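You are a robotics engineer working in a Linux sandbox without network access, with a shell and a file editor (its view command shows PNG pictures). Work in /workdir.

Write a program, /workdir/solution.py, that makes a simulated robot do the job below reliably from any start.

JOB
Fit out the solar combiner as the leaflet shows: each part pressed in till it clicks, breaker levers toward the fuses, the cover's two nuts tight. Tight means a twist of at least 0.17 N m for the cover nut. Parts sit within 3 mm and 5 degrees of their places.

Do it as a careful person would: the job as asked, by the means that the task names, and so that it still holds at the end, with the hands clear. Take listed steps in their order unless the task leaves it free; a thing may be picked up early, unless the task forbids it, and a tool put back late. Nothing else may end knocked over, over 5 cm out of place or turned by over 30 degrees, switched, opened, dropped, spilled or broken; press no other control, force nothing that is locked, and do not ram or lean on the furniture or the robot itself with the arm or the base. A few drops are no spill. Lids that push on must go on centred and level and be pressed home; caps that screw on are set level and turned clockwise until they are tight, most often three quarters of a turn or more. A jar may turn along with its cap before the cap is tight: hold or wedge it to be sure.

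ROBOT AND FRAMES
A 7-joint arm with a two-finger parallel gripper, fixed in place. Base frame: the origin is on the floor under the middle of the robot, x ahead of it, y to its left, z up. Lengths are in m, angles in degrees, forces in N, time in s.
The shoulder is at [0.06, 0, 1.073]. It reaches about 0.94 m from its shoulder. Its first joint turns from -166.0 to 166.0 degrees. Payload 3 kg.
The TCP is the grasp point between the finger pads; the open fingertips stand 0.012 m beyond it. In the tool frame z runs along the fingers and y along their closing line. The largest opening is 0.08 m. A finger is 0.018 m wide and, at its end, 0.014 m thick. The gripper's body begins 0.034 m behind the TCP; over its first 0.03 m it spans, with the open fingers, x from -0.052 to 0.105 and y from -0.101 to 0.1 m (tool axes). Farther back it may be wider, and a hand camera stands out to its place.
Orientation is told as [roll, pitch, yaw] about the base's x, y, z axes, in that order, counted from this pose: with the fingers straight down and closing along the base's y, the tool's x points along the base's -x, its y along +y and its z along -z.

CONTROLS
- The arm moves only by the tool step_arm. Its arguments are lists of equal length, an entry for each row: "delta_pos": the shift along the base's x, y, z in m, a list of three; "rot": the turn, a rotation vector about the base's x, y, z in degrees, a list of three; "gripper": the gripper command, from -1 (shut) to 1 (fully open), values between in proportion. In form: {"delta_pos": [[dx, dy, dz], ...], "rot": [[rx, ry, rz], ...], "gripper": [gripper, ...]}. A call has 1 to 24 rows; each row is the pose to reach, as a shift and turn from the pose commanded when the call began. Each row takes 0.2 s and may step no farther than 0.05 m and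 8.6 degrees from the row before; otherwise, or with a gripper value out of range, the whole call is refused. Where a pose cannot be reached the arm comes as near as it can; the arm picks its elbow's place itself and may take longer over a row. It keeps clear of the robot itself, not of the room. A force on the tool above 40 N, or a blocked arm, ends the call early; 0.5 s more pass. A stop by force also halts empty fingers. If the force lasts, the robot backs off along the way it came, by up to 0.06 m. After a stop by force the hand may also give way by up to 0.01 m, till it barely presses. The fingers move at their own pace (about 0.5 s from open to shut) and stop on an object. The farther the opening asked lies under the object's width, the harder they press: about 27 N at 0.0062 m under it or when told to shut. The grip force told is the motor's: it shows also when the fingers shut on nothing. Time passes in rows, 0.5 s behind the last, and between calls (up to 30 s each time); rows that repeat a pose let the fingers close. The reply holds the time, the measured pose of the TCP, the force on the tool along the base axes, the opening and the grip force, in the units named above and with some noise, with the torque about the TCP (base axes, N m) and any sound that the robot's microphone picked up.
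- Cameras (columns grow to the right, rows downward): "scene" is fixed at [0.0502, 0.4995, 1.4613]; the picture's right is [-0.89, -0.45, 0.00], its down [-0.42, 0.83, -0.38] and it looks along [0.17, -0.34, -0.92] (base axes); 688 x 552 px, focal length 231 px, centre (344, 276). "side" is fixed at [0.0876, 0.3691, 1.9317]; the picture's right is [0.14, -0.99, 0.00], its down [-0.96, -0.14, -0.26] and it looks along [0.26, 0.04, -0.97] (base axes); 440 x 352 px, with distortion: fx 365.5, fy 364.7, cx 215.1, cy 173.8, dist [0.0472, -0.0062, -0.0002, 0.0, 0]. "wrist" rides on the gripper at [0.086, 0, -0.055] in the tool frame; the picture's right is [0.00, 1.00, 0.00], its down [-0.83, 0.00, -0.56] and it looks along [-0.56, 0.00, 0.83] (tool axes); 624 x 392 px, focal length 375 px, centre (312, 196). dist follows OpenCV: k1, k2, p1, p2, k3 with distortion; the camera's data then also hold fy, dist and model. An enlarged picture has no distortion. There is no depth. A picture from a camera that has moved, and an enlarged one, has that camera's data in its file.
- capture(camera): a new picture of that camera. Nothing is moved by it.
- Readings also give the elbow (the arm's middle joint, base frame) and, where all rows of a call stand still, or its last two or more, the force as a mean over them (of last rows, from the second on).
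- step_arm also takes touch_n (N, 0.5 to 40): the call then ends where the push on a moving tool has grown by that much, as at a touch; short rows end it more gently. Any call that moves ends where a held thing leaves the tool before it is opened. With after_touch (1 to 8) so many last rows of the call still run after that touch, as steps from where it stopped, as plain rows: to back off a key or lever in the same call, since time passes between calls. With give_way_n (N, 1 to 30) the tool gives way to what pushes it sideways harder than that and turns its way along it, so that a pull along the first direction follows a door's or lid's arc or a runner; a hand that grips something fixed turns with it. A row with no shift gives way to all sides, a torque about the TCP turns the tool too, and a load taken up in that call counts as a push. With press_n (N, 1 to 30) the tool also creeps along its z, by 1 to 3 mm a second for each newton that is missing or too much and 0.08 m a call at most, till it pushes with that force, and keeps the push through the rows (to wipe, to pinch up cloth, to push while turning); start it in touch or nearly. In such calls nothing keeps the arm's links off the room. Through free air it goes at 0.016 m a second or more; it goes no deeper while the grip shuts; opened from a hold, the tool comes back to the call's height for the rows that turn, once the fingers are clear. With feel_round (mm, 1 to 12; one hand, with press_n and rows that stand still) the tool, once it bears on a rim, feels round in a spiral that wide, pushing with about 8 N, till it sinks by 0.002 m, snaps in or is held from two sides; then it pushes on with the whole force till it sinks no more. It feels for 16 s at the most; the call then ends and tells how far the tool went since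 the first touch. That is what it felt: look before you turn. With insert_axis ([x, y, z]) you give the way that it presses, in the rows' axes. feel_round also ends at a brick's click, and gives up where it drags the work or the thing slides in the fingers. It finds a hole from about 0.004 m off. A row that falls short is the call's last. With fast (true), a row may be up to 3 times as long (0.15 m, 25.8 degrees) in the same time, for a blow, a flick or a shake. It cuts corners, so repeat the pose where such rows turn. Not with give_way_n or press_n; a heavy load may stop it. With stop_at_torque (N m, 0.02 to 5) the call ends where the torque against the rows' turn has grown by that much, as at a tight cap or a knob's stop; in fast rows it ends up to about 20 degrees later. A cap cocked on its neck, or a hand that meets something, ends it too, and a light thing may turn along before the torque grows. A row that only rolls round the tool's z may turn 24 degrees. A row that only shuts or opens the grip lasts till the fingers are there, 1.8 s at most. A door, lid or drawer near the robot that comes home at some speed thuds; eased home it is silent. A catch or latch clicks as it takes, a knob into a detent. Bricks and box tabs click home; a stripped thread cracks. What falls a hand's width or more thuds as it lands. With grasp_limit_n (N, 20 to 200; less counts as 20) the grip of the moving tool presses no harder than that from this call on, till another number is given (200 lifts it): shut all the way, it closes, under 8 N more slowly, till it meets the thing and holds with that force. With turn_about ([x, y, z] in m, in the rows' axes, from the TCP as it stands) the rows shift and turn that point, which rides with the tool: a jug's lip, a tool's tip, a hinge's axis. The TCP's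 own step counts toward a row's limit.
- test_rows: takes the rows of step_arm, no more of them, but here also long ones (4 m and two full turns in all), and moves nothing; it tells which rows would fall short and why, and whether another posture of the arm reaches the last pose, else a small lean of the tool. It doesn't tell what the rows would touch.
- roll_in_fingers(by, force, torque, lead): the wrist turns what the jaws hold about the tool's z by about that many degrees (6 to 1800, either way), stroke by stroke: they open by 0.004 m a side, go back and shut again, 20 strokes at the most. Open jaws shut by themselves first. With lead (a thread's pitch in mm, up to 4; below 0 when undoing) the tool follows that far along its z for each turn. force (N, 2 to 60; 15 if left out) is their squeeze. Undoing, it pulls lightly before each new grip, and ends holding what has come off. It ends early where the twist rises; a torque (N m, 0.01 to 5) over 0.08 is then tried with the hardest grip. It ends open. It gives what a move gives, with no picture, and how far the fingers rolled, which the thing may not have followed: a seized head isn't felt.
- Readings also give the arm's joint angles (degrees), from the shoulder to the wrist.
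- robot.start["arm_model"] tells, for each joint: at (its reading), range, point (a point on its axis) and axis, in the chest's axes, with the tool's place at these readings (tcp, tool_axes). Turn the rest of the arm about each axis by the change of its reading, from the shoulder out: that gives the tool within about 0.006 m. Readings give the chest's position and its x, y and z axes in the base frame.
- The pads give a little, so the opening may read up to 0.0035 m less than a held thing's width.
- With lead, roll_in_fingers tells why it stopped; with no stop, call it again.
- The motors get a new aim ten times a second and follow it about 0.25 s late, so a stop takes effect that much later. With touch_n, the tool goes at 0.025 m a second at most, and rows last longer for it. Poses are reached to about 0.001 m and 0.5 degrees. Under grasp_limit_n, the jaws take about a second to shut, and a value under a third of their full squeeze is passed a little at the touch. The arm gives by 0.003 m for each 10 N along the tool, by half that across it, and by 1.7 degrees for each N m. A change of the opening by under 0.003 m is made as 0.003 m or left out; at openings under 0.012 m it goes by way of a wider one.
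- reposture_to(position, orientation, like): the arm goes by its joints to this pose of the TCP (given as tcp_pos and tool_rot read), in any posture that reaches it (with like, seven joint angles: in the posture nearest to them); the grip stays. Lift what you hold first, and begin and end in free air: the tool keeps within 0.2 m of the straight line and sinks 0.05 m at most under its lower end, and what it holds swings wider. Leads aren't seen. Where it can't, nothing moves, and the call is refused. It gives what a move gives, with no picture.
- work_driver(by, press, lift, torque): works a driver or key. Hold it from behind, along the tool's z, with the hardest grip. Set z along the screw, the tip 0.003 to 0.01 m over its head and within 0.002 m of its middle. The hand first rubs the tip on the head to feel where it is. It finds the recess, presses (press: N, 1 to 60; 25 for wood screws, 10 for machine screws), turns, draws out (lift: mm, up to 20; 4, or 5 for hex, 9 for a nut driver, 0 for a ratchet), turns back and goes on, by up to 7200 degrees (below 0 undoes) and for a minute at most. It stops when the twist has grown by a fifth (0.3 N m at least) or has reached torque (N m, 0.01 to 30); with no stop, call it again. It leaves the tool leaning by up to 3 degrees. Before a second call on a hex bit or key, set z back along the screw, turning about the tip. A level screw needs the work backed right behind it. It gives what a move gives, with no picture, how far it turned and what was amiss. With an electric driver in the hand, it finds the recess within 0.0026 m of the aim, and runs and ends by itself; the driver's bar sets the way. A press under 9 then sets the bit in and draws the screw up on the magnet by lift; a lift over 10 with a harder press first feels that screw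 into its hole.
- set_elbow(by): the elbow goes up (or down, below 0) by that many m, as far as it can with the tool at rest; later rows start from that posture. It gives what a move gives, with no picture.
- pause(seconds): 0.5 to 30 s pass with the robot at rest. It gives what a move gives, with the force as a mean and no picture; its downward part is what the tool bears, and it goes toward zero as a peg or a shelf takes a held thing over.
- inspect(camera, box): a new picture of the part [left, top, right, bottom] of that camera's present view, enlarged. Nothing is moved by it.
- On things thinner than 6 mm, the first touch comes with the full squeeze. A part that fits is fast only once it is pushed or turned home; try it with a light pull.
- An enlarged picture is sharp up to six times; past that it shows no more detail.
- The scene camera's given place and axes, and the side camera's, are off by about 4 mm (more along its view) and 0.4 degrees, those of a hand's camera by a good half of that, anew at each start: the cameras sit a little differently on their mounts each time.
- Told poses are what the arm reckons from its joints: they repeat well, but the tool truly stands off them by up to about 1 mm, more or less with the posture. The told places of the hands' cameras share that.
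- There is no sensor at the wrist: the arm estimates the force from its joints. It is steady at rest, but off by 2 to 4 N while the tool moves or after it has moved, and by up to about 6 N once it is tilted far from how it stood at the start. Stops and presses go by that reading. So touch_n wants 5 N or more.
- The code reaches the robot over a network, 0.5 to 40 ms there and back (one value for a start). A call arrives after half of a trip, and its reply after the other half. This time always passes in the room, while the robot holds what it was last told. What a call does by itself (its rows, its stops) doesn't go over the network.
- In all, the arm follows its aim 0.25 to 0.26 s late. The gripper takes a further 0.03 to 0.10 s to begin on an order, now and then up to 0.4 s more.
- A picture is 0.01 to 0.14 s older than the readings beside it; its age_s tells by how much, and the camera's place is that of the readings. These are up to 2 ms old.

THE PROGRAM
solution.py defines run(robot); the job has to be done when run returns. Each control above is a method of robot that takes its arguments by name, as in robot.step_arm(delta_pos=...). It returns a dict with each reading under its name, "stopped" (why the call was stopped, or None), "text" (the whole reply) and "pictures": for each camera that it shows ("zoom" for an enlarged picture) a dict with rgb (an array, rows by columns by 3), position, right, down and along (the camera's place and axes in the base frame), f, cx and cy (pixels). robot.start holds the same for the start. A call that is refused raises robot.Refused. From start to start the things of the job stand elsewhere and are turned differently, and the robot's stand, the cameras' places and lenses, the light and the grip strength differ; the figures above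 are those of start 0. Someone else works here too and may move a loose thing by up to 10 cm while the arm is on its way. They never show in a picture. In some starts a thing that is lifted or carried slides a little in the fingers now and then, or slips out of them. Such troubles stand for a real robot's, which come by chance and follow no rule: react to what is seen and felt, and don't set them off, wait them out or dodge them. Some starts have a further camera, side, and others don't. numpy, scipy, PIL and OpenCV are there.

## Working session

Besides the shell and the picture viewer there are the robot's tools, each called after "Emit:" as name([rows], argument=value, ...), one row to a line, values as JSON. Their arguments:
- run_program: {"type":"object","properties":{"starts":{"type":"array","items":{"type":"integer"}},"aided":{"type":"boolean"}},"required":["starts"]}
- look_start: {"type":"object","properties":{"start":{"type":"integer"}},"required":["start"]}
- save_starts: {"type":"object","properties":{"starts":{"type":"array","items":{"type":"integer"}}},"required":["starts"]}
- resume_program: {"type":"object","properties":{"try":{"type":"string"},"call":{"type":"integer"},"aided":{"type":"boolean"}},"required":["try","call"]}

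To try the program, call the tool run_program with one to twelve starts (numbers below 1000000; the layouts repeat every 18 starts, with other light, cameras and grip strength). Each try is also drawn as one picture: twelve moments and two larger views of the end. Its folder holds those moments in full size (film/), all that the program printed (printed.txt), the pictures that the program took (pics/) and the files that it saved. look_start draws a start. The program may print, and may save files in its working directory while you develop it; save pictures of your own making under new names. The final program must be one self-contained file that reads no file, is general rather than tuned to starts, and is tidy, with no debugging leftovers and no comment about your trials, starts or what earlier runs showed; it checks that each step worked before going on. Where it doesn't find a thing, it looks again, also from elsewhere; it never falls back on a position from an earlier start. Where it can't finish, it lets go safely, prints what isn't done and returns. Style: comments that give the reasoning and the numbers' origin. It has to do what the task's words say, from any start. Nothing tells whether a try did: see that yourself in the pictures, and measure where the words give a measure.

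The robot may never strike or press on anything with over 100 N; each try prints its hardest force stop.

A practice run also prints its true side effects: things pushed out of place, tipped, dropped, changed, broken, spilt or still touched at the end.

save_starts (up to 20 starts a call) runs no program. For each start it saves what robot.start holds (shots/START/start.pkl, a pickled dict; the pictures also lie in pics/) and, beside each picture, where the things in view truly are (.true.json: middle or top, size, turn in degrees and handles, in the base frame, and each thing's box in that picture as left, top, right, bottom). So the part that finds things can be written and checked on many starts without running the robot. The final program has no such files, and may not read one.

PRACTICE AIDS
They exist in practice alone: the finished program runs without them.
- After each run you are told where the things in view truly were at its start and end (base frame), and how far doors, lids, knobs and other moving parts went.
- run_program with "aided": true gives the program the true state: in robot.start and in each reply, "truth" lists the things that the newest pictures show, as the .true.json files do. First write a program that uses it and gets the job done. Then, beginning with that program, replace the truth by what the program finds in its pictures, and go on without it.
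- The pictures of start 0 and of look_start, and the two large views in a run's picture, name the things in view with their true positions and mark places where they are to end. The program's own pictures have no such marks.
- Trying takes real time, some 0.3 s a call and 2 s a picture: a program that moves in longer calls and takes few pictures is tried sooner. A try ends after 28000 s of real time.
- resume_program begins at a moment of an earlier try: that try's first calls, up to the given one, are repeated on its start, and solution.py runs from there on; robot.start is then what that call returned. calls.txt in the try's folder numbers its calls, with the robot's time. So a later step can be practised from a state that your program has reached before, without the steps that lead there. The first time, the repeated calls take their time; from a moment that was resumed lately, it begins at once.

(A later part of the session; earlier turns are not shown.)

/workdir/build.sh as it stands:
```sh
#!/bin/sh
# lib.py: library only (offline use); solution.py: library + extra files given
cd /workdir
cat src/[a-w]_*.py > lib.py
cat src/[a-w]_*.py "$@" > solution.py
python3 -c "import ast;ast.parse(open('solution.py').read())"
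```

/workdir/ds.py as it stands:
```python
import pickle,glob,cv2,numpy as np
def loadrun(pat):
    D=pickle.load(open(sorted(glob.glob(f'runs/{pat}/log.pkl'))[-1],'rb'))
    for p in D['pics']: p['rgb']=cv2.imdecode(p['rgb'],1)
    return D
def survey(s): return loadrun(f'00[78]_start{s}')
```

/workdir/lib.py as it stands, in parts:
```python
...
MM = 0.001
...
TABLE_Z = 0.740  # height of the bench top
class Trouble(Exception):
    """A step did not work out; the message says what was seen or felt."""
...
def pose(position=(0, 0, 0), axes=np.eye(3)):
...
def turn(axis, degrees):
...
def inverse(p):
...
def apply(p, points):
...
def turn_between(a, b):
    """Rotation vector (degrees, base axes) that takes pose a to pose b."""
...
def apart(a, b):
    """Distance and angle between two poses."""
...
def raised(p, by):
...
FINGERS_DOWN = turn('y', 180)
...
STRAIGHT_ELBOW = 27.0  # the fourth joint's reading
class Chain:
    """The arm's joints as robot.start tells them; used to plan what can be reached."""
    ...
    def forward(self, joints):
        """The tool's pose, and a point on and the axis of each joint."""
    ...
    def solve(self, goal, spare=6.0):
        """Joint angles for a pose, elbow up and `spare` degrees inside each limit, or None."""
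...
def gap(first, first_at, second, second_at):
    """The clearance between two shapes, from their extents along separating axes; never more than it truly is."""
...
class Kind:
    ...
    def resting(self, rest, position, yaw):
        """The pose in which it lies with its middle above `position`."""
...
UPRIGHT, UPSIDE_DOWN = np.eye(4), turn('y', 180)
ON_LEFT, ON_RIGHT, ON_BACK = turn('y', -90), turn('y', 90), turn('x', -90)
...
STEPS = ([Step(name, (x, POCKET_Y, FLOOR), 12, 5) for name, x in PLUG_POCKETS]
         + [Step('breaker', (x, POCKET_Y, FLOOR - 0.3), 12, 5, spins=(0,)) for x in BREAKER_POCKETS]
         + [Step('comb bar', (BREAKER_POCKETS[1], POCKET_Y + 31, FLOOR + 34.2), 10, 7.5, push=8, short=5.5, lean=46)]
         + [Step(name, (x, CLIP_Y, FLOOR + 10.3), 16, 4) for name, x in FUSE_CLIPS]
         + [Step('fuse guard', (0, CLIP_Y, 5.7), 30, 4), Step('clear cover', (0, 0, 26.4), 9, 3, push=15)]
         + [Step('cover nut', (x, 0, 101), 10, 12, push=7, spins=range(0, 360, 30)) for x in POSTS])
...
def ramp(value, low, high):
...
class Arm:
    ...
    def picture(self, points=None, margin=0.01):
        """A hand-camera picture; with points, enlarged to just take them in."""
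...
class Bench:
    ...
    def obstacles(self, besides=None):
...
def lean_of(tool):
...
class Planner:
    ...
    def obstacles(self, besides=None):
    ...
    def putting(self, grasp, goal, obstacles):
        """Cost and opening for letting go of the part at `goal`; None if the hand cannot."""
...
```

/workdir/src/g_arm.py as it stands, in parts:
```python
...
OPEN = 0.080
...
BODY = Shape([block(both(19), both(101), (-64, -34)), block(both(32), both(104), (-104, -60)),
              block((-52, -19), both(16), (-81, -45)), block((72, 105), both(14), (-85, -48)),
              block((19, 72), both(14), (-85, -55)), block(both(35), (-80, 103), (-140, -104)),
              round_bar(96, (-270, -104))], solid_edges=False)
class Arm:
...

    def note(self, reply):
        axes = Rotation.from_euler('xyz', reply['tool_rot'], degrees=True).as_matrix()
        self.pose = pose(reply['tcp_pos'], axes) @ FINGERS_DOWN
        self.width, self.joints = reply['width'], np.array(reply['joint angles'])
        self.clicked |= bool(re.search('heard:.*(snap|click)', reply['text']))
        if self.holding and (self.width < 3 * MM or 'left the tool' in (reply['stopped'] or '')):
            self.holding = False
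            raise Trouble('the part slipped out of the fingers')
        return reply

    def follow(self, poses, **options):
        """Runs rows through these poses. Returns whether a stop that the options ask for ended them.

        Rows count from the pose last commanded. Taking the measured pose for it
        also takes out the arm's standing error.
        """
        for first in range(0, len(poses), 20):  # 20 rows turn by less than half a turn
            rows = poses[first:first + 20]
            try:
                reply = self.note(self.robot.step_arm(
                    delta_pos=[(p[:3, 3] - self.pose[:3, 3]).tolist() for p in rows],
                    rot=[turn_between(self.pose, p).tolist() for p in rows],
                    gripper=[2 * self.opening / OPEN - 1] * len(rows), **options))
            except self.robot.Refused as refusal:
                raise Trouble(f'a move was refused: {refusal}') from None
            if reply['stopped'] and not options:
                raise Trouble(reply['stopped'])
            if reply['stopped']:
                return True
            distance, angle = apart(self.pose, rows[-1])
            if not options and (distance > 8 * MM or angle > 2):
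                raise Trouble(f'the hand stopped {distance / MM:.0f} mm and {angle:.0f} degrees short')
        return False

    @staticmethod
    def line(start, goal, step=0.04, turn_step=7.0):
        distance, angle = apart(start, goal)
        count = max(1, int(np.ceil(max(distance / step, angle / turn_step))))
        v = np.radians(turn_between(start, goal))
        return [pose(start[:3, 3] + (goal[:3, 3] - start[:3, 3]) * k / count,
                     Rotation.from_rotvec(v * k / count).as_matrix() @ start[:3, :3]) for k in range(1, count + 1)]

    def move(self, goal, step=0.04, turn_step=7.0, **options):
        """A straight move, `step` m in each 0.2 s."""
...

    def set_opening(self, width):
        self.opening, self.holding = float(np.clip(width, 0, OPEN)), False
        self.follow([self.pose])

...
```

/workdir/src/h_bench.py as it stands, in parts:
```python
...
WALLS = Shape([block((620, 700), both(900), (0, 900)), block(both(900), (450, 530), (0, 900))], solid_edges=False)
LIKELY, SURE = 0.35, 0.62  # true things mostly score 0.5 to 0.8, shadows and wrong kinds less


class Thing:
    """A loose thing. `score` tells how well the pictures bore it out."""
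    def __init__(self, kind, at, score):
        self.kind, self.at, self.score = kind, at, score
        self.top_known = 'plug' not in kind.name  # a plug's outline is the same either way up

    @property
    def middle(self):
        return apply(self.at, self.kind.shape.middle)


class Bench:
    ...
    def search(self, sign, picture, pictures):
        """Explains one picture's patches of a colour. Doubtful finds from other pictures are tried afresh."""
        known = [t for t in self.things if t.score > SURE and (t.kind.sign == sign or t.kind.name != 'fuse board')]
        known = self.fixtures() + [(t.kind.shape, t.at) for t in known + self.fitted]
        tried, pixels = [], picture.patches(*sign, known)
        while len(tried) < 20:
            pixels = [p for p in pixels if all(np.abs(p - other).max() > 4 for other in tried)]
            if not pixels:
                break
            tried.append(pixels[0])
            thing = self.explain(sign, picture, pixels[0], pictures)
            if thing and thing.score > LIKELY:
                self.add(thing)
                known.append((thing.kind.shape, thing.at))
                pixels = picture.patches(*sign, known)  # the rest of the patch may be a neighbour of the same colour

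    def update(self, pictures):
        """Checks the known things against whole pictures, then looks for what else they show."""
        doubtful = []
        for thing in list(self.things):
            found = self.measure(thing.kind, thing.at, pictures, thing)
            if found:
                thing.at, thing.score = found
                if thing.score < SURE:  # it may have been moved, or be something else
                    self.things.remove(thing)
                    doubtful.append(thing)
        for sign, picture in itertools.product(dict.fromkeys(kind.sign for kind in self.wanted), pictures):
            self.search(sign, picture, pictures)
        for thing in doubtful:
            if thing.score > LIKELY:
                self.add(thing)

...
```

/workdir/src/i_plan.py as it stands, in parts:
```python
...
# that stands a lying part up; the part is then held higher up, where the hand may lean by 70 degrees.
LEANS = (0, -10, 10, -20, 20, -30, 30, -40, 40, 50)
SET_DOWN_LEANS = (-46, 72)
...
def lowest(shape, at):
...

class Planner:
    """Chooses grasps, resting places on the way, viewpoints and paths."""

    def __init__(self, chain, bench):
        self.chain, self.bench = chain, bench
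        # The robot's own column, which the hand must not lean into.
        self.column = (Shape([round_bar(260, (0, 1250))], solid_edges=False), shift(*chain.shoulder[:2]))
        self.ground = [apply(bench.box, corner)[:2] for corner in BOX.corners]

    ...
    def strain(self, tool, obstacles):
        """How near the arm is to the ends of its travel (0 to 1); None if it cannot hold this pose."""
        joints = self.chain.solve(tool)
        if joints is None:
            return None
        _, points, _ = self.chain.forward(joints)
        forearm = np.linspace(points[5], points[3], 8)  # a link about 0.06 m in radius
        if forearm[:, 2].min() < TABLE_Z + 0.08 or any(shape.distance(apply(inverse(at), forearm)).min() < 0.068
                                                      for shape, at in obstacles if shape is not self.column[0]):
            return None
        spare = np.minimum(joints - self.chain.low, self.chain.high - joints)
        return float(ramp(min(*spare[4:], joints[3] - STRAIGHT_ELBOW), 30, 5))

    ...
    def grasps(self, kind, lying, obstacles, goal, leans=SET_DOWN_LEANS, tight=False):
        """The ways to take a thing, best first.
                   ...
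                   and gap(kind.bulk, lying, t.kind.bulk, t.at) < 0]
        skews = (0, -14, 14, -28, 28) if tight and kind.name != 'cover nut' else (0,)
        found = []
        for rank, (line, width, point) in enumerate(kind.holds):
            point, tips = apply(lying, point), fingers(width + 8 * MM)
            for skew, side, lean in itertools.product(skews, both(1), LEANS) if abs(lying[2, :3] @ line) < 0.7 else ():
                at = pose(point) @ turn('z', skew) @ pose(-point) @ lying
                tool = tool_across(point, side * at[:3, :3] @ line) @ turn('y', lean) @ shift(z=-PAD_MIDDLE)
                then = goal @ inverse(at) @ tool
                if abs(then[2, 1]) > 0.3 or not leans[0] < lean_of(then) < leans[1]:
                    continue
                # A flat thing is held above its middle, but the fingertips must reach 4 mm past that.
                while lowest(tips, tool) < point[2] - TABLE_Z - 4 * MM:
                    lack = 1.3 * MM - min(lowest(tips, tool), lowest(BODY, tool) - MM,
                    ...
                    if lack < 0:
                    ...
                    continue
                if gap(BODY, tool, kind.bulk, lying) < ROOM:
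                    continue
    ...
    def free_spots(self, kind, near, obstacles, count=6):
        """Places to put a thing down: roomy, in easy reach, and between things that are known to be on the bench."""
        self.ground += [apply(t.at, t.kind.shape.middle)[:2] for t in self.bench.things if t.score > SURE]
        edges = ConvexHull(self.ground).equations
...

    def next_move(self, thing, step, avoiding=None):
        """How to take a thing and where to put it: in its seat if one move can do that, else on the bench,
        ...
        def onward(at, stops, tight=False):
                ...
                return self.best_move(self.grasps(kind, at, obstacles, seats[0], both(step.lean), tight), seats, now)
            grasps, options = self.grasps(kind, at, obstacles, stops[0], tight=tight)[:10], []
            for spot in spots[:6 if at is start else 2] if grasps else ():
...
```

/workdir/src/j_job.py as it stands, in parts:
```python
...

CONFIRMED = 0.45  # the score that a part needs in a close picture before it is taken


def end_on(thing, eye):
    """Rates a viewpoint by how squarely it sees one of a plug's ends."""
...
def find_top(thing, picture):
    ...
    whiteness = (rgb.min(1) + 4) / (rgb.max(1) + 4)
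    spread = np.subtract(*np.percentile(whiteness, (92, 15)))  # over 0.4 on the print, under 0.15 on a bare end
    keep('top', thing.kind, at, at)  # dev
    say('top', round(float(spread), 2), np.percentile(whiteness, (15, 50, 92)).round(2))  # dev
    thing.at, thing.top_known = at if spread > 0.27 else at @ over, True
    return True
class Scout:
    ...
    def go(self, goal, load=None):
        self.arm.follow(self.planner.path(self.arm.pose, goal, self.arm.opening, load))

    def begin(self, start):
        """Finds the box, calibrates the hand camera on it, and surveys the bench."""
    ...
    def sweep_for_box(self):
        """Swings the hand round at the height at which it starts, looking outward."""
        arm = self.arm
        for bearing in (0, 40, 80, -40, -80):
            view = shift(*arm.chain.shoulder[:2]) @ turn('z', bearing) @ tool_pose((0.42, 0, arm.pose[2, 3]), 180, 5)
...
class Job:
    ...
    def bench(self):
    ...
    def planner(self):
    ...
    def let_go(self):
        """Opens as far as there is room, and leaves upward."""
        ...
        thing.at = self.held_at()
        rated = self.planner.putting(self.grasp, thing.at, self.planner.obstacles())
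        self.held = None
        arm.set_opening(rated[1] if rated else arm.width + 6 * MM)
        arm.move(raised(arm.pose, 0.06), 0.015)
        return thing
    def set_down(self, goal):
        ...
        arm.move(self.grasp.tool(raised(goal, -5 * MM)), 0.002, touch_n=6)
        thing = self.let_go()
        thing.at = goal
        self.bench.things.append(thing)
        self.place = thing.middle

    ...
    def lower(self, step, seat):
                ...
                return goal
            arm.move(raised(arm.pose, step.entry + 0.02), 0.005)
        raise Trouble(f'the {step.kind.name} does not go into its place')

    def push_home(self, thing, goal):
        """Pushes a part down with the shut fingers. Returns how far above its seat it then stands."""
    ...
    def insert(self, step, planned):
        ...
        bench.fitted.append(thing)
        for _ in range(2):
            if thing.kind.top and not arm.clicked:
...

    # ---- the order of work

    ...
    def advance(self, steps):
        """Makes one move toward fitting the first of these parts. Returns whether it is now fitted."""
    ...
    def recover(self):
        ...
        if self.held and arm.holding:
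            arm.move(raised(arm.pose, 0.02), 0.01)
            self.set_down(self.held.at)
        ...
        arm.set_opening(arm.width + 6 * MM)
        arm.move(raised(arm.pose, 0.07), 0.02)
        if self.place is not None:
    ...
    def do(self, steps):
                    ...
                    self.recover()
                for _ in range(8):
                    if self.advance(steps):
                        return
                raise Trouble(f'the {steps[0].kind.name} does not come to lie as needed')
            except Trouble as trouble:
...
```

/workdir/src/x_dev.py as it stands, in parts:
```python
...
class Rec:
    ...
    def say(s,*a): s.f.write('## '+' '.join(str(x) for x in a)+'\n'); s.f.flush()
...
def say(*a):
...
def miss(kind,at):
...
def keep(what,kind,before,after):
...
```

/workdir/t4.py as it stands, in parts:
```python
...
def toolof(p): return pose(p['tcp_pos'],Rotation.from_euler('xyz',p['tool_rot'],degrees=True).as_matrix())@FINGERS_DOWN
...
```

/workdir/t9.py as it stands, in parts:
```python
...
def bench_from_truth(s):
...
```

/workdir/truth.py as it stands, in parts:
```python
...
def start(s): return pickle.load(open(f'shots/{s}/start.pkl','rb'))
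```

```bash
cd /workdir && grep -E "^\[(5[7-9]|6[0-1]|9[7-9]|10[0-3])\]" runs/011_start0/trace.txt | cut -c1-330; grep -E "^\[(215|32[0-9]|33[0-3])\]" runs/011_start3/trace.txt | cut -c1-360
```

```text
[57] t115.5  (1, [-0.5, -0.3, 0.2])  z0.8169 F[-0.9, -1.3, -0.6] M[0.13, 0.01, 0.12] w0.0448 g27.0  || p[0.4096, 0.5103, 0.8169] r[-0.1, -0.2, 135.1] j[68, 34, -12, 112, 12, 35, -87]
[58] t118.8  (14, [-0.3, 0.5, -26.7]) {'touch_n': 26} z0.8012 F[-5.7, -8.7, 21.0] M[-0.25, 0.21, 0.06] w0.0448 g27.0 ['heard: snap'] || p[0.409, 0.5112, 0.8012] r[-0.1, -0.2, 135.1] j[67, 36, -11, 111, 12, 34, -87]
[59] t120.6  (1, [0.0, 0.0, 0.0])  z0.8012 F[-0.5, -0.9, -0.9] M[-0.05, 0.14, 0.06] w0.0548 g0.0  || p[0.4088, 0.5111, 0.8012] r[-0.2, -0.1, 135.1] j[67, 36, -11, 111, 12, 34, -87]
[60] t121.9  (4, [0.0, 0.0, 60.0])  z0.8506 F[-0.1, -1.1, -1.4] M[-0.04, 0.22, -0.1] w0.0548 g0.2  || p[0.4091, 0.5109, 0.8506] r[0.2, -0.3, 135.1] j[67, 30, -12, 112, 10, 39, -86]
[61] t122.8  (1, [0.0, 0.0, 0.0])  z0.8506 F[-0.3, -1.0, -1.2] M[-0.04, 0.21, -0.1] w0.0607 g0.2  || p[0.4091, 0.511, 0.8506] r[0.2, -0.3, 135.1] j[67, 30, -12, 112, 10, 39, -86]
[97] t197.3  (1, [0.0, 0.0, 0.0])  z0.7851 F[-2.2, -0.7, -0.5] M[-0.01, -0.15, 0.06] w0.0448 g26.6  || p[0.0027, 0.6997, 0.7851] r[0.2, -0.1, -179.9] j[83, 50, 14, 88, -16, 44, -77]
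[98] t198.6  (4, [0.0, 0.1, 25.0])  z0.8099 F[-1.4, -1.1, -2.3] M[-0.11, 0.06, -0.1] w0.0448 g27.3  || p[0.003, 0.7002, 0.8099] r[0.2, -0.1, -179.9] j[83, 48, 14, 88, -14, 46, -78]
[99] capture pic 34
[100] t202.8  (18, [406.7, -189.4, 29.3])  z0.8524 F[-3.5, -5.5, 22.9] M[-0.07, 0.27, 0.05] w0.0448 g26.7  || p[0.4105, 0.5121, 0.8524] r[0.1, -0.1, 135.0] j[53, 30, 3, 111, -2, 39, -78]
[101] t204.0  (3, [0.0, 0.0, 20.0])  z0.8594 F[-0.4, -1.7, -3.3] M[0.08, 0.17, -0.07] w0.0448 g27.3  || p[0.4092, 0.51, 0.8594] r[0.3, -0.1, 135.0] j[52, 29, 3, 112, -2, 40, -78]
[102] t205.1  (3, [0.0, 0.0, 20.0])  z0.8791 F[-1.8, -1.5, -2.5] M[0.03, -0.02, -0.13] w0.0448 g26.3  || p[0.4095, 0.5099, 0.8791] r[0.3, -0.1, 135.0] j[52, 26, 4, 112, -2, 42, -78]
[103] t209.1  (17, [-406.2, 191.2, -74.1])  z0.8053 F[-1.8, -1.2, -1.8] M[0.01, 0.04, -0.13] w0.0448 g26.5  || p[0.0029, 0.7016, 0.8053] r[0.4, -0.5, -179.9] j[83, 48, 14, 88, -14, 46, -78]
[215] t403.6  (14, [0.2, 0.5, -26.2]) {'touch_n': 26} z0.8013 F[0.8, 0.1, 0.7] M[-0.11, 0.13, 0.23] w0.0447 g35.5 ['heard: snap', "stopped in row 13: the force on the tool changed by as much as was asked; the commanded pose now lies on the row's line, as far along as the tool got"] || p[0.4391, 0.4804, 0.8013] r[0.2, 0.0, 134.9] j[8, 48, 46, 109, -49, 45, -5
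[320] t567.1  (1, [0.1, -0.4, 0.3])  z0.848 F[2.4, -0.6, -1.5] M[0.0, 0.35, -0.07] w0.0191 g35.2  || p[0.5174, 0.4599, 0.848] r[-0.5, -39.9, -135.0] j[32, 73, 33, 40, -27, 113, -171]
[321] capture pic 97
[322] t568.4  (1, [0.6, 1.0, -1.8])  z0.8464 F[1.1, -0.4, -0.5] M[0.06, 0.11, -0.02] w0.0191 g34.7  || p[0.5162, 0.4609, 0.8464] r[-0.1, -41.2, -134.6] j[39, 80, 27, 24, -24, 120, -175]
[323] t569.1  (1, [1.8, 0.0, -0.2])  z0.8464 F[1.4, -0.1, -0.4] M[0.03, 0.13, -0.02] w0.0191 g35.0 ['out of reach, approached as far as the arm can: row 1 (row 1: the arm is stretched; short by 0.004 m and 1.0 degrees)'] || p[0.5159, 0.4611, 0.8464] r[-0.1, -41.3, -134.5] j[39, 80, 28, 24, -24, 120, -175]
[324] t570.1  (1, [2.1, -0.2, -0.2])  z0.8467 F[1.6, -1.0, -0.5] M[-0.05, 0.19, -0.03] w0.0191 g34.6  || p[0.5168, 0.4588, 0.8467] r[-0.5, -41.6, -134.8] j[38, 77, 24, 27, -20, 119, -175]
[325] t570.9  (1, [1.2, 2.1, -0.5])  z0.8465 F[1.8, -0.8, -0.5] M[-0.04, 0.23, -0.06] w0.0191 g34.6 ['out of reach, approached as far as the arm can: row 1 (row 1: the arm is stretched; short by 0.004 m and 0.0 degrees)'] || p[0.5166, 0.459, 0.8465] r[-0.5, -41.6, -134.8] j[38, 78, 24, 27, -20, 119, -175]
[326] t572.4  (5, [1.4, 1.9, -7.8]) {'touch_n': 8} z0.8393 F[2.9, 1.5, 0.5] M[0.05, 0.0, 0.17] w0.0191 g34.9  || p[0.5167, 0.4603, 0.8393] r[-0.5, -41.3, -134.7] j[41, 79, 16, 24, -14, 119, -177]
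[327] t573.8  (1, [0.0, 0.0, 0.0])  z0.8392 F[2.8, 0.3, -0.2] M[-0.06, 0.24, 0.02] w0.0251 g0.0  || p[0.5167, 0.4593, 0.8392] r[0.0, -41.5, -135.0] j[41, 78, 16, 26, -14, 118, -177]
[328] t575.4  (5, [0.0, 0.0, 60.0])  z0.8868 F[1.7, -0.8, -0.7] M[0.11, 0.16, -0.01] w0.0251 g0.0 ['out of reach, approached as far as the arm can: row 5 (row 5: the arm is stretched; short by 0.012 m and 0.0 degrees)'] || p[0.5157, 0.4596, 0.8868] r[0.1, -41.6, -135.0] j[43, 72, 8, 29, -7, 121, -178]
[329] t576.1  (1, [0.0, 0.0, 0.0])  z0.8869 F[1.8, -0.9, -0.5] M[0.12, 0.17, -0.01] w0.031 g0.1  || p[0.5157, 0.4596, 0.8869] r[0.1, -41.6, -135.0] j[43, 72, 8, 29, -7, 121, -178]
[330] t577.2  (4, [0.0, 0.0, 70.0])  z0.9217 F[1.6, -0.9, -1.6] M[0.07, 0.16, -0.17] w0.031 g0.0 ['out of reach, approached as far as the arm can: row 3 (row 3: the arm is stretched; short by 0.018 m and 0.0 degrees)'] || p[0.5143, 0.4585, 0.9217] r[0.1, -41.5, -135.0] j[43, 71, 8, 25, -7, 125, -178]
[331] t578.2  (1, [0.0, 0.0, 0.0])  z0.9217 F[1.5, -1.0, -1.6] M[0.07, 0.15, -0.16] w0.0372 g0.0  || p[0.5144, 0.4584, 0.9217] r[0.1, -41.5, -135.0] j[43, 71, 8, 25, -7, 125, -178]
[332] t579.3  (4, [0.0, 0.0, 70.0])  z0.9481 F[2.4, -0.2, -1.2] M[-0.01, 0.34, -0.16] w0.0372 g0.1 ['out of reach, approached as far as the arm can: row 2 (row 2: the arm is stretched; short by 0.009 m and 0.0 degrees)'] || p[0.5128, 0.4563, 0.9481] r[0.0, -41.3, -135.0] j[43, 69, 8, 26, -7, 127, -178]
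[333] t580.2  (1, [0.0, 0.0, 0.0])  z0.9477 F[2.2, -0.5, -0.9] M[0.0, 0.32, -0.22] w0.0431 g0.1  || p[0.5131, 0.4564, 0.9477] r[0.0, -41.3, -135.0] j[43, 69, 8, 26, -7, 127, -178]
```

```bash
cd /workdir && cat > t19.py <<'E'
from t4 import *
C=Chain(start(3))
for p,r in (([0.5167, 0.4603, 0.8393],[0,-40,-135]),([0.5167, 0.4603, 0.91],[0,-40,-135]),([0.5157, 0.4596, 0.8868],[0.1, -41.6, -135.0])):
    T=toolof(dict(tcp_pos=p,tool_rot=r)); j=C.solve(T); print(None if j is None else j.round())
for j in ([32, 73, 33, 40, -27, 113, -171],[43, 72, 8, 29, -7, 121, -178],[39, 80, 27, 24, -24, 120, -175]):
    T,pts,_=C.forward(np.array(j,float)); print(T[:3,3].round(4),lean_of(T),np.linalg.norm(pts[5]-pts[0]))
E
python3 t19.py; grep -o "j\[[^]]*\]" runs/011_start3/trace.txt | awk -F', ' '{printf "%s ",$3}' | fold -w 200
```

```text
[  45.   69.    0.   41.    0.  110. -180.]
[  45.   65.    0.   38.    0.  117. -180.]
None
[0.519  0.4552 0.8395] -40.3780829191477 0.714742953643627
[0.5154 0.459  0.8888] -41.73791830381924 0.7193616813300493
[0.5141 0.4612 0.8383] -41.543789124818126 0.7192932256997236
-12 -8 -29 -35 -48 -35 -26 -29 -33 -40 -23 -16 -14 -14 -14 -15 -24 -16 -29 -26 -26 -26 -25 -25 -24 -24 -26 -25 5 8 8 8 -28 -12 -12 -11 -11 -11 -24 -22 -10 -8 -8 -8 -11 -12 -12 -11 -12 -12 -10 -10 -11 
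-35 -30 -27 -27 -29 -8 -4 -5 -4 -5 -4 -18 12 13 13 13 -20 -4 -3 -3 -3 -3 -15 -29 -26 -26 -26 -8 -4 -2 -2 -2 -2 -2 -2 -2 -2 -1 -1 -1 -1 -8 -6 -4 -4 -5 26 25 25 25 28 31 30 15 41 38 26 26 30 43 41 40 40
 50 42 41 24 54 35 20 20 23 39 38 36 36 46 57 48 31 32 38 49 48 48 48 48 47 47 47 46 46 46 51 28 30 47 47 36 35 39 42 40 40 40 41 40 40 40 40 39 39 44 26 30 24 24 28 33 31 31 32 31 31 31 31 31 30 30 3
4 19 19 13 13 16 21 20 20 20 20 20 20 20 20 20 21 21 24 17 17 6 6 11 9 8 8 8 12 3 0 3 3 2 3 37 34 34 33 33 33 27 28 24 24 16 16 8 8 8 8 8 8 7 7 8 8 5 
```

```bash
cd /workdir && cat > sub.py <<'E'
def sub(p,a,b,n=1):
    p='src/'+p; s=open(p).read(); assert s.count(a)>=1,(p,a); assert n==0 or s.count(a)==n,(p,a,s.count(a)); open(p,'w').write(s.replace(a,b))
def between(p,a,b,new):
    p='src/'+p; s=open(p).read(); i=s.index(a); j=s.index(b,i) if b else len(s); open(p,'w').write(s[:i]+new+s[j:])
E
python3 - <<'E'
from sub import *
between('g_arm.py',"    def note(self, reply):","    @staticmethod\n    def line",'''    def note(self, reply):
        axes = Rotation.from_euler('xyz', reply['tool_rot'], degrees=True).as_matrix()
        self.pose = self.commanded = pose(reply['tcp_pos'], axes) @ FINGERS_DOWN
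        self.width, self.joints = reply['width'], np.array(reply['joint angles'])
        self.clicked |= bool(re.search('heard:.*(snap|click)', reply['text']))
        if self.holding and (self.width < 3 * MM or 'left the tool' in (reply['stopped'] or '')):
            self.holding = False
            raise Trouble('the part slipped out of the fingers')
        return reply

    def follow(self, poses, **options):
        """Runs rows through these poses. Returns whether a stop that the options ask for ended them.

        Rows count from the pose last commanded. Taking the measured pose for it also takes out
        the arm's standing error; only where the hand presses on something do the two differ by more.
        """
        while poses:
            rows = poses[:20]  # these turn by less than half a turn
            try:
                reply = self.note(self.robot.step_arm(
                    delta_pos=[(p[:3, 3] - self.commanded[:3, 3]).tolist() for p in rows],
                    rot=[turn_between(self.commanded, p).tolist() for p in rows],
                    gripper=[2 * self.opening / OPEN - 1] * len(rows), **options))
            except self.robot.Refused as refusal:
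                raise Trouble(f'a move was refused: {refusal}') from None
            if reply['stopped'] and not options:
                raise Trouble(reply['stopped'])
            if reply['stopped'] or 'press_n' in options:
                return bool(reply['stopped'])
            short = re.search(r'out of reach\\D*(\\d+)', reply['text'])
            done = int(short[1]) if short else len(rows)
            distance, angle = apart(self.pose, rows[done - 1])
            if not short and 2 * MM < distance < 0.02:
                self.commanded = pose(rows[-1][:3, 3], self.pose[:3, :3])
            poses = poses[done:]
            if short and poses and distance < 0.015 and angle < 4:  # it only grazes the end of its reach on the way
                poses = self.line(self.pose, poses[0], 0.045, 8)[-1:] + poses[1:] if apart(self.pose, poses[0]) < (0.045, 8) \\
                    else self.line(self.pose, poses[0], 0.045, 8) + poses[1:]
            elif not options and (distance > 8 * MM or angle > 2):
                raise Trouble(f'the hand stopped {distance / MM:.0f} mm and {angle:.0f} degrees short')
        return False

''')
sub('g_arm.py','''                poses = self.line(self.pose, poses[0], 0.045, 8)[-1:] + poses[1:] if apart(self.pose, poses[0]) < (0.045, 8) \\
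                    else self.line(self.pose, poses[0], 0.045, 8) + poses[1:]
''','''                if self.raise_elbow():
                    poses.insert(0, rows[done - 1])
                poses = self.line(self.pose, poses[0]) + poses[1:]
''')
sub('g_arm.py','''                if self.raise_elbow():
                    poses.insert(0, rows[done - 1])
''','''                self.raise_elbow()
''')
sub('g_arm.py','''    def set_opening(self, width):''','''    def rise(self, by):
        """Moves straight up, or as near to that as the arm's reach allows."""
        goal = raised(self.pose, by)
        inward = (self.chain.shoulder - goal[:3, 3]) * (1, 1, 0)
        goals = [pose(share * inward) @ goal for share in np.linspace(0, 0.1, 11)]
        self.move(next((p for p in goals if self.chain.solve(p, spare=2.0) is not None), goal), 0.015)

    def raise_elbow(self):
        """Left to itself the elbow drifts sideways, which shortens the reach and lowers the forearm."""
        if abs(self.joints[2]) > 15:
            self.note(self.robot.set_elbow(by=0.15))

    def set_opening(self, width):''')
sub('j_job.py','''self.arm.opening, load))
''','''self.arm.opening, load))
        self.arm.raise_elbow()
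''')
sub('j_job.py',"arm.move(raised(arm.pose, 0.06), 0.015)","arm.rise(0.06)")
sub('j_job.py',"arm.move(raised(arm.pose, step.entry + 0.02), 0.005)","arm.rise(step.entry + 0.015)")
sub('j_job.py',"arm.move(raised(arm.pose, 0.02), 0.01)","arm.rise(0.02)")
sub('j_job.py',"arm.move(raised(arm.pose, 0.07), 0.02)","arm.rise(0.07)")
sub('j_job.py','''    spread = np.subtract(*np.percentile(whiteness, (92, 15)))  # over 0.4 on the print, under 0.15 on a bare end
''','''    print_, ground = np.percentile(whiteness, (92, 15))
    spread = (print_ - ground) / (1.03 - ground)  # glare pales the ground; over 0.7 on the print, under 0.3 on a bare end
''')
sub('j_job.py',"at if spread > 0.27 else","at if spread > 0.5 else")
sub('j_job.py',"thing.at, thing.top_known = at if spread > 0.5 else at @ over, True","thing.at, thing.top_known = at if spread > 0.5 else at @ over, True")
sub('j_job.py','''        thing.at = goal
        self.bench.things.append(thing)
''','''        thing.at, thing.placed = goal, True
        self.bench.things.append(thing)
''')
sub('j_job.py','''CONFIRMED = 0.45  # the score that a part needs in a close picture before it is taken


''','')
sub('h_bench.py','''LIKELY, SURE = 0.35, 0.62  # true things mostly score 0.5 to 0.8, shadows and wrong kinds less
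''','''LIKELY, SURE = 0.35, 0.62  # true things mostly score 0.5 to 0.8, shadows and wrong kinds less
CONFIRMED = 0.45  # the score that a part needs in a close picture before it is taken
''')
sub('h_bench.py','''the same either way up
''','''the same either way up
        self.placed = False  # whether the robot put it there

    @property
    def sure(self):
        return self.score > (CONFIRMED if self.placed else SURE)
''')
sub('h_bench.py',"[t for t in self.things if t.score > SURE and (","[t for t in self.things if t.sure and (")
sub('h_bench.py',"if thing.score < SURE:  # it may","if not thing.sure:  # it may")
sub('i_plan.py',"for t in self.bench.things if t.score > SURE]","for t in self.bench.things if t.sure]")
sub('i_plan.py',"        return float(ramp(min(*spare[4:], joints[3] - STRAIGHT_ELBOW), 30, 5))","        return float(ramp(spare[4:].min(), 30, 5) + 2 * ramp(joints[3] - STRAIGHT_ELBOW, 30, 9))")
between('i_plan.py',"                # A flat thing is held above its middle","                if gap(BODY, tool, kind.bulk, lying)",'''                tool = above_bench(tool, tips, beneath + [(kind.bulk, at)], point)
                if tool is not None and lowest(kind.bulk, goal) < MM:  # it is to be laid on the bench again
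                    then = above_bench(onward @ tool, tips, [], apply(onward, point))
                    tool = None if then is None else inverse(onward) @ then
                if tool is None:
                    continue
''')
sub('i_plan.py','''                then = goal @ inverse(at) @ tool
''','''                onward = goal @ inverse(at)
                then = onward @ tool
''')
sub('i_plan.py','''class Planner:''','''def above_bench(tool, tips, others, point):
    """Raises a grasp until the hand clears the bench and these other shapes.

    A flat thing is thus held above the point aimed at. Returns None unless the fingertips reach 4 mm past it.
    """
    while lowest(tips, tool) < point[2] - TABLE_Z - 4 * MM:
        lack = 1.3 * MM - min(lowest(tips, tool), lowest(BODY, tool) - MM, *(gap(tips, tool, *other) for other in others))
        if lack < 0:
            return tool
        tool = raised(tool, max(lack, 0.1 * MM))
    return None


class Planner:''')
sub('i_plan.py',"grasps, options = self.grasps(kind, at, obstacles, stops[0], tight=tight)[:10], []","rested = kind.resting(stops[0], (0, 0, TABLE_Z), 0)\n            grasps, options = self.grasps(kind, at, obstacles, rested, tight=tight)[:10], []")
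sub('i_plan.py',"LEANS = (0, -10, 10, -20, 20, -30, 30, -40, 40, 50)","LEANS = (0, -10, 10, -20, 20, -30, 30, -40, 40, 50, 60, 70)")
between('j_job.py',"        thing = self.let_go()\n        thing.at = bench.box @ seat","        for _ in range(2):",'''        thing = self.held
        bench.fitted.append(Thing(step.kind, bench.box @ seat, 1.0))
        self.let_go()
        thing = bench.fitted[-1]
''')
sub('j_job.py',"        thing = self.held\n        bench.fitted.append(Thing(step.kind, bench.box @ seat, 1.0))\n        self.let_go()\n        thing = bench.fitted[-1]\n","        thing = Thing(step.kind, bench.box @ seat, 1.0)\n        self.let_go()\n        bench.fitted.append(thing)\n")
E
cat > t20.py <<'E'
# planning from odd rest poses: t20.py start
import sys; a=sys.argv[1:]; sys.argv=['x','0']
exec(open('t9.py').read())
s=int(a[0]); B=bench_from_truth(s); PL=Planner(Chain(start(s)),B)
for name,rests in (('green plug',[UPSIDE_DOWN,ON_BACK]),('cover nut',[UPSIDE_DOWN,ON_BACK]),('breaker',[ON_LEFT,ON_RIGHT,ON_BACK]),('comb bar',[turn('x',90),ON_LEFT,UPSIDE_DOWN]),('fuse guard',[ON_BACK,UPSIDE_DOWN])):
    st=next(x for x in STEPS if x.kind.name==name); th=next(t for t in B.things if t.kind is st.kind); keep=th.at
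    for rest in rests:
        th.at=st.kind.resting(rest,apply(B.box,(-.26,.06,0)),20) if name!='fuse guard' else st.kind.resting(rest,(*th.middle[:2],TABLE_Z),20); txt=''; t0=time.time()
        for k in range(5):
            mv=PL.next_move(th,st)
            if not mv: txt+='FAIL'; break
            g,goal,last=mv; txt+=f'{round(g.width*1000)}:{round(lean_of(g.tool(th.at)))}>{round(lean_of(g.tool(goal)))}, '
            th.at=goal
            if last: break
        print(name,rest[2,:3].round().tolist(),txt,f'{time.time()-t0:.0f}s',flush=True)
    th.at=keep
E
./build.sh; timeout 500 python3 t20.py 1
```

```text
green plug [-0.0, 0.0, -1.0] 45:70>-20, 45:-20>70, 45:0>0,  3s
green plug [0.0, -1.0, 0.0] 54:0>0, 18:-30>60, 45:0>0,  10s
cover nut [-0.0, 0.0, -1.0] FAIL 0s
cover nut [0.0, -1.0, 0.0] FAIL 0s
breaker [1.0, 0.0, 0.0] 44:0>0, 45:-20>70, 45:0>0,  2s
breaker [-1.0, 0.0, 0.0] 45:0>0, 45:-20>70, 45:0>0,  3s
breaker [0.0, -1.0, 0.0] 44:0>0, 18:-20>70, 45:0>0,  5s
comb bar [0.0, 1.0, 0.0] 58:0>0, 20:50>-40,  1s
comb bar [1.0, 0.0, 0.0] 43:0>0, 12:60>-30,  1s
comb bar [-0.0, 0.0, -1.0] FAIL 6s
fuse guard [0.0, -1.0, 0.0] FAIL 0s
fuse guard [-0.0, 0.0, -1.0] 66:60>-30, 66:50>-40, 49:0>0,  4s
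```

```bash
cd /workdir && python3 - <<'E'
from sub import *
between('j_job.py',"        thing = Thing(step.kind, bench.box @ seat, 1.0)","    # ---- the order of work",'''        bench.fitted.append(self.held)
        self.let_go().at = bench.box @ seat

    def secure(self, thing):
        """Makes sure that a part which has a catch has clicked."""
        for _ in range(2):
            if thing.kind.top and not self.arm.clicked:
                self.push_home(thing)
        if thing.kind.top and not self.arm.clicked:
            say('NOCLICK')  # dev
        self.arm.picture()  # dev
        keep('left', thing.kind, thing.at, thing.at)  # dev
        say('left', miss(thing.kind, thing.at))  # dev

''')
sub('j_job.py',"    def push_home(self, thing, goal):","    def push_home(self, thing):")
sub('j_job.py','''        arm = self.arm
        point, line = thing.kind.top''','''        arm, goal = self.arm, thing.at
        point, line = thing.kind.top''')
sub('j_job.py',"self.planner.putting(self.grasp, thing.at, self.planner.obstacles())","self.planner.putting(self.grasp, thing.at, self.planner.obstacles(thing))")
sub('j_job.py','''                for _ in range(8):
                    if self.advance(steps):
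                        return
''','''                for _ in range(9):
                    if len(self.bench.fitted) + len(steps) > len(STEPS):
                        return self.secure(self.bench.fitted[-1])
                    self.advance(steps)
''')
E
./build.sh src/x_dev.py src/e4.py
```

```text
(no output)
```

Emit:
run_program(starts=[0,4,6], aided=true)

```text
start 0: the program ran to its end; ended at 932 s after 560 calls; force stops 1, the hardest at 40 N; side effects: none; picture: runs/012_start0/film.png
truly, at the start (base frame, m): clear cover middle [0.718, 0.274, 0.787], turned -38.0 degrees; blue string fuse middle [0.072, 0.58, 0.755], turned -35.0 degrees; yellow string fuse middle [0.105, 0.557, 0.755], turned -35.0 degrees; yellow string fuse middle [0.171, 0.511, 0.755], turned -35.0 degrees; blue string fuse middle [0.138, 0.534, 0.755], turned -35.0 degrees; fuse guard middle [0.32, 0.74, 0.766], turned -67.0 degrees; red surge plug middle [0.183, 0.636, 0.749], turned 110.0 degrees; circuit breaker middle [0.51, 0.239, 0.777], turned -34.0 degrees; green surge plug middle [0.474, 0.635, 0.749], turned 36.0 degrees; circuit breaker middle [0.561, 0.146, 0.777], turned -44.0 degrees; red surge plug middle [0.037, 0.753, 0.749], turned 72.0 degrees; circuit breaker middle [0.649, 0.09, 0.777], turned -37.0 degrees; comb bar middle [0.539, 0.555, 0.746], turned 95.0 degrees; cover nut middle [0.238, 0.675, 0.752], turned -97.0 degrees; cover nut middle [0.601, 0.498, 0.752], turned -116.0 degrees
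truly, at the end (base frame, m): clear cover middle [0.428, 0.435, 0.814], turned 135.0 degrees; blue string fuse middle [0.425, 0.364, 0.767], turned -45.0 degrees; yellow string fuse middle [0.38, 0.41, 0.767], turned -45.0 degrees; yellow string fuse middle [0.403, 0.387, 0.767], turned -45.0 degrees; blue string fuse middle [0.358, 0.432, 0.767], turned -45.0 degrees; fuse guard middle [0.391, 0.398, 0.772], turned -45.0 degrees; red surge plug middle [0.409, 0.511, 0.783], turned 135.0 degrees; circuit breaker middle [0.503, 0.416, 0.793], turned -45.0 degrees; green surge plug middle [0.425, 0.495, 0.783], turned 135.0 degrees; circuit breaker middle [0.488, 0.431, 0.793], turned -45.0 degrees; red surge plug middle [0.439, 0.48, 0.783], turned 135.0 degrees; circuit breaker middle [0.473, 0.446, 0.793], turned -45.0 degrees; comb bar middle [0.51, 0.453, 0.813], turned 136.0 degrees; cover nut middle [0.355, 0.508, 0.855], turned -52.0 degrees; cover nut middle [0.601, 0.498, 0.752], turned -116.0 degrees; fuse board middle [0.234, 0.467, 0.749], turned -86.0 degrees
END 14 Trouble('the hand stopped 16 mm and 0 degrees short')

start 4: the program ran to its end; ended at 2523 s after 1064 calls; force stops 0; side effects: none; picture: runs/012_start4/film.png
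truly, at the start (base frame, m): clear cover middle [0.84, -0.273, 0.787], turned 179.0 degrees; blue string fuse middle [0.59, 0.458, 0.755], turned -91.0 degrees; yellow string fuse middle [0.589, 0.418, 0.755], turned -91.0 degrees; yellow string fuse middle [0.589, 0.338, 0.755], turned -91.0 degrees; blue string fuse middle [0.589, 0.378, 0.755], turned -91.0 degrees; fuse guard middle [0.852, 0.408, 0.766], turned -170.0 degrees; red surge plug middle [0.883, 0.266, 0.749], turned -140.0 degrees; circuit breaker middle [0.603, -0.109, 0.777], turned -74.0 degrees; green surge plug middle [0.62, 0.537, 0.749], turned -173.0 degrees; circuit breaker middle [0.594, -0.185, 0.777], turned -92.0 degrees; red surge plug middle [0.545, 0.058, 0.749], turned -140.0 degrees; circuit breaker middle [0.583, -0.294, 0.777], turned -118.0 degrees; comb bar middle [0.512, 0.22, 0.746], turned 95.0 degrees; cover nut middle [0.525, 0.341, 0.752], turned -7.0 degrees; cover nut middle [0.662, 0.43, 0.752], turned 24.0 degrees
truly, at the end (base frame, m): clear cover middle [0.84, -0.273, 0.787], turned 179.0 degrees; blue string fuse middle [0.59, 0.458, 0.755], turned -91.0 degrees; yellow string fuse middle [0.589, 0.418, 0.755], turned -91.0 degrees; yellow string fuse middle [0.589, 0.338, 0.755], turned -91.0 degrees; blue string fuse middle [0.589, 0.378, 0.755], turned -91.0 degrees; fuse guard middle [0.806, 0.4, 0.766], turned -147.0 degrees; red surge plug middle [0.883, 0.266, 0.749], turned -140.0 degrees; circuit breaker middle [0.603, -0.109, 0.777], turned -74.0 degrees; green surge plug middle [0.75, 0.15, 0.783], turned -90.0 degrees; circuit breaker middle [0.594, -0.185, 0.777], turned -92.0 degrees; red surge plug middle [0.75, 0.172, 0.783], turned -90.0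 degrees; circuit breaker middle [0.583, -0.294, 0.777], turned -118.0 degrees; comb bar middle [0.512, 0.22, 0.746], turned 95.0 degrees; cover nut middle [0.525, 0.341, 0.752], turned -7.0 degrees; cover nut middle [0.662, 0.43, 0.752], turned 24.0 degrees; fuse board middle [0.589, 0.372, 0.749], turned -91.0 degrees
END 2 Trouble('the red plug does not come to lie as needed')

start 6: the program ran to its end; ended at 898 s after 547 calls; force stops 1, the hardest at 40 N; side effects: none; picture: runs/012_start6/film.png
truly, at the start (base frame, m): clear cover middle [0.626, -0.377, 0.787], turned -101.0 degrees; blue string fuse middle [0.447, 0.314, 0.755], turned -89.0 degrees; yellow string fuse middle [0.448, 0.274, 0.755], turned -89.0 degrees; yellow string fuse middle [0.45, 0.194, 0.755], turned -89.0 degrees; blue string fuse middle [0.449, 0.234, 0.755], turned -89.0 degrees; fuse guard middle [0.578, 0.235, 0.766], turned 161.0 degrees; red surge plug middle [0.609, 0.485, 0.749], turned -163.0 degrees; circuit breaker middle [0.432, -0.258, 0.777], turned -54.0 degrees; green surge plug middle [0.625, 0.395, 0.749], turned 97.0 degrees; circuit breaker middle [0.436, -0.32, 0.777], turned -101.0 degrees; red surge plug middle [0.718, 0.043, 0.749], turned 168.0 degrees; circuit breaker middle [0.421, -0.406, 0.777], turned -67.0 degrees; comb bar middle [0.526, 0.119, 0.748], turned -56.0 degrees; cover nut middle [0.391, -0.008, 0.752], turned -142.0 degrees; cover nut middle [0.474, 0.389, 0.752], turned -19.0 degrees
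truly, at the end (base frame, m): clear cover middle [0.56, -0.045, 0.814], turned 90.0 degrees; blue string fuse middle [0.509, -0.093, 0.767], turned -90.0 degrees; yellow string fuse middle [0.508, -0.029, 0.769], turned 91.0 degrees; yellow string fuse middle [0.509, -0.061, 0.767], turned 90.0 degrees; blue string fuse middle [0.508, 0.003, 0.767], turned -90.0 degrees; fuse guard middle [0.508, -0.045, 0.772], turned 90.0 degrees; red surge plug middle [0.6, 0.022, 0.783], turned 89.0 degrees; circuit breaker middle [0.6, -0.112, 0.793], turned -90.0 degrees; green surge plug middle [0.6, 0.0, 0.783], turned 90.0 degrees; circuit breaker middle [0.6, -0.091, 0.793], turned -90.0 degrees; red surge plug middle [0.6, -0.022, 0.783], turned -90.0 degrees; circuit breaker middle [0.6, -0.069, 0.793], turned -90.0 degrees; comb bar middle [0.631, -0.091, 0.813], turned -90.0 degrees; cover nut middle [0.56, 0.058, 0.856], turned 156.0 degrees; cover nut middle [0.474, 0.389, 0.752], turned -19.0 degrees
END 14 Trouble('the hand stopped 13 mm and 7 degrees short')
```

```bash
cd /workdir && sh tr.sh 012_start0 220 | grep -vE "^box|^hover|^grip [0-9. ]+ \[|^examined|^top|^left|^down.*True|touch_n': 6|heard: snap" | head -70; grep -A12 "===== 13" runs/012_start0/trace.txt | head -0; grep -E "roll_in|set_elbow" runs/012_start0/trace.txt | cut -c1-420 | tail -5
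```

```text
===== 0 red plug 40
move red plug -19 70 45 False from [-315.0,-30.0,9.0]
move red plug 0 0 45 True from [-220.0,-11.0,27.0]
===== 1 green plug 76
move green plug 0 0 45 False from [-108.0,176.0,9.0]
move green plug -1 0 45 False from [-220.0,-10.0,8.0]
move green plug 50 -40 45 False from [-222.0,-6.0,8.0]
[102] t197.7  (16,[-55.8,21.7,13.9])  z0.799 F[1.2,-2.2,-3.7] w0.0 g20.8 ['row 5: the held thing left the tool']
TROUBLE the part slipped out of the fingers
LOST at [-223.0,-5.0,38.0]
move green plug 0 0 45 False from [-237.0,-9.0,9.0]
move green plug -19 70 45 False from [-220.0,-10.0,9.0]
move green plug 0 0 45 True from [-220.0,-10.0,27.0]
===== 2 red plug 178
move red plug -30 60 45 False from [-502.0,-51.0,9.0]
move red plug 0 0 45 True from [-415.0,-11.0,26.0]
===== 3 breaker 212
move breaker 0 0 45 True from [400.0,-88.0,37.0]
===== 4 breaker 228
move breaker -1 0 45 True from [299.0,-111.0,37.0]
===== 5 breaker 244
move breaker -1 0 45 True from [197.0,-81.0,37.0]
===== 6 comb bar 259
move comb bar 0 0 20 False from [-6.0,164.0,6.0]
move comb bar 50 -40 20 True from [-219.0,-9.0,6.0]
down [-0.5,-0.1,5.0][0.1,0.1,0.1] False
PUSHED 1.8 True
===== 7 blue fuse 290
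move blue fuse 0 0 14 True from [-275.0,-135.0,15.0]
===== 8 yellow fuse 302
move yellow fuse 0 0 14 True from [-314.0,-142.0,15.0]
[358] t592.3  (16,[-0.6,-0.3,-76.2]) {'touch_n': 8} z0.7639 F[-0.8,-2.9,-0.2] w0.0355 g0.0 ["row 16: TOUCH"]
===== 9 yellow fuse 315
move yellow fuse 0 0 14 True from [-236.0,-129.0,15.0]
===== 10 blue fuse 328
move blue fuse 0 0 51 False from [-355.0,-148.0,7.0]
grip 0.29 0.64 SLID [0,-0.4,5.1][-0.2,-22.3,-0.1] T [1.7,0,3.2] z 0.78 yaw -36.0
grip 0.57 0.74 SLID [1.8,0.3,1.1][0,-24.6,-0.1] T [0.6,-1.4,2.0] z 0.77 yaw -95.0
move blue fuse 0 0 14 True from [-226.0,-13.0,15.0]
TROUBLE the fingers missed the blue fuse
move blue fuse 0 0 51 False from [-228.0,-12.0,7.0]
grip 0.65 0.78 SLID [2.9,0,-1.6][0,-0.5,0] T [2.8,-3.0,1.6] z 0.771 yaw -86.0
move blue fuse 0 0 14 True from [-367.0,-118.0,6.0]
===== 11 fuse guard 379
move fuse guard 0 0 49 True from [-292.0,140.0,26.0]
grip 0.44 0.73 SLID [0.3,0,-3.9][-0.7,-0.3,0] T [-0.5,0.8,-0.4] z 0.823 yaw -45.0
[489] t780.2  (1,[-0.5,-0.3,11.9])  z0.793 F[-1.7,-1.3,1.1] w0.0596 g0.0 ['stops so far: 1,the hardest at 40 N','row 1: the force on the tool passed its limit at 40 N (the readings are from after the stop)']
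TROUBLE row 1: the force on the tool passed its limit at 40 N (the readings are from after the stop)
===== 12 clear cover 397
move clear cover 0 0 30 True from [320.0,92.0,83.0]
[518] t821.4  (13,[1.0,-0.6,-24.9]) {'touch_n': 15} z0.8562 F[0.6,-2.1,-3.7] w0.03 g27.1 ['stops so far: 1,the hardest at 40 N',"row 11: TOUCH"]
down [0.1,0.5,0.5][0,0,-0.1] False
===== 13 cover nut 411
move cover nut -1 0 22 True from [-305.0,37.0,12.0]
[542] t850.9  (13,[0.3,0.3,-25.4]) {'touch_n': 7} z0.8651 F[-0.7,-1.5,-0.5] w0.0207 g27.2 ['stops so far: 1,the hardest at 40 N',"row 6: TOUCH"]
down [0.4,0.9,4.6][-0.4,0.5,-0.1] False
[543] t912.6 roll_in_fingers  {'by': 1800,'force': 15,'torque': 0.25,'lead': 1.25} z0.8624 F[-0.4,-1.0,-2.0] w0.0329 g0.0 ['stops so far: 1,the hardest at 40 N','fingers rolled: 1080.0','strokes: 7']
rolled [0.2,0,1.8][-2.8,-3.8,179.4]
===== 14 cover nut 437
TROUBLE the hand stopped 4 mm and 5 degrees short
TROUBLE the hand stopped 6 mm and 6 degrees short
TROUBLE the hand stopped 7 mm and 7 degrees short
TROUBLE the hand stopped 7 mm and 7 degrees short
TROUBLE the hand stopped 16 mm and 0 degrees short
TROUBLE the hand stopped 16 mm and 0 degrees short
END Traceback (most recent call last):
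    raise Trouble(f'the hand stopped {distance / MM:.0f} mm and {angle:.0f} degrees short')
<run_path>.Trouble: the hand stopped 16 mm and 0 degrees short
[496] t793.8 set_elbow  {'by': 0.15} z1.0913 F[-0.2, -2.4, -1.1] M[0.12, 0.18, -0.02] w0.0795 g0.0 ['out of reach, approached as far as the arm can: row 1', 'stops so far: 1, the hardest at 40 N'] || p[0.6573, 0.2495, 1.0913] r[-0.1, 11.6, 22.8] j[35, 26, -16, 78, 6, 88, -4]
[499] t798.2 set_elbow  {'by': 0.15} z0.9026 F[0.0, -1.4, -0.3] M[0.08, 0.2, 0.05] w0.0514 g0.0 ['out of reach, approached as far as the arm can: row 1', 'stops so far: 1, the hardest at 40 N'] || p[0.7206, 0.2746, 0.9026] r[0.1, 0.3, -37.7] j[34, 41, -15, 85, 12, 56, 54]
[507] t812.6 set_elbow  {'by': 0.15} z0.8896 F[-1.2, -2.1, -5.5] M[0.08, 0.17, 0.14] w0.03 g26.9 ['out of reach, approached as far as the arm can: row 1', 'stops so far: 1, the hardest at 40 N'] || p[0.4284, 0.4346, 0.8896] r[0.0, -0.2, 135.2] j[32, 19, 18, 123, -9, 39, -79]
[531] t842.7 set_elbow  {'by': 0.15} z0.896 F[-0.8, -1.2, -1.4] M[0.12, 0.16, 0.04] w0.0207 g26.9 ['out of reach, approached as far as the arm can: row 1', 'stops so far: 1, the hardest at 40 N'] || p[0.3556, 0.5075, 0.896] r[0.8, 1.0, 105.3] j[41, 22, 20, 118, -11, 43, -38]
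[543] t912.6 roll_in_fingers  {'by': 1800, 'force': 15, 'torque': 0.25, 'lead': 1.25} z0.8624 F[-0.4, -1.0, -2.0] M[0.0, 0.14, 0.14] w0.0329 g0.0 ['stops so far: 1, the hardest at 40 N', 'fingers rolled: 1080.0', 'strokes: 7'] || p[0.3552, 0.5078, 0.8624] r[0.2, 1.3, -75.5] j[90, 28, -30, 119, 24, 38, 119]
```

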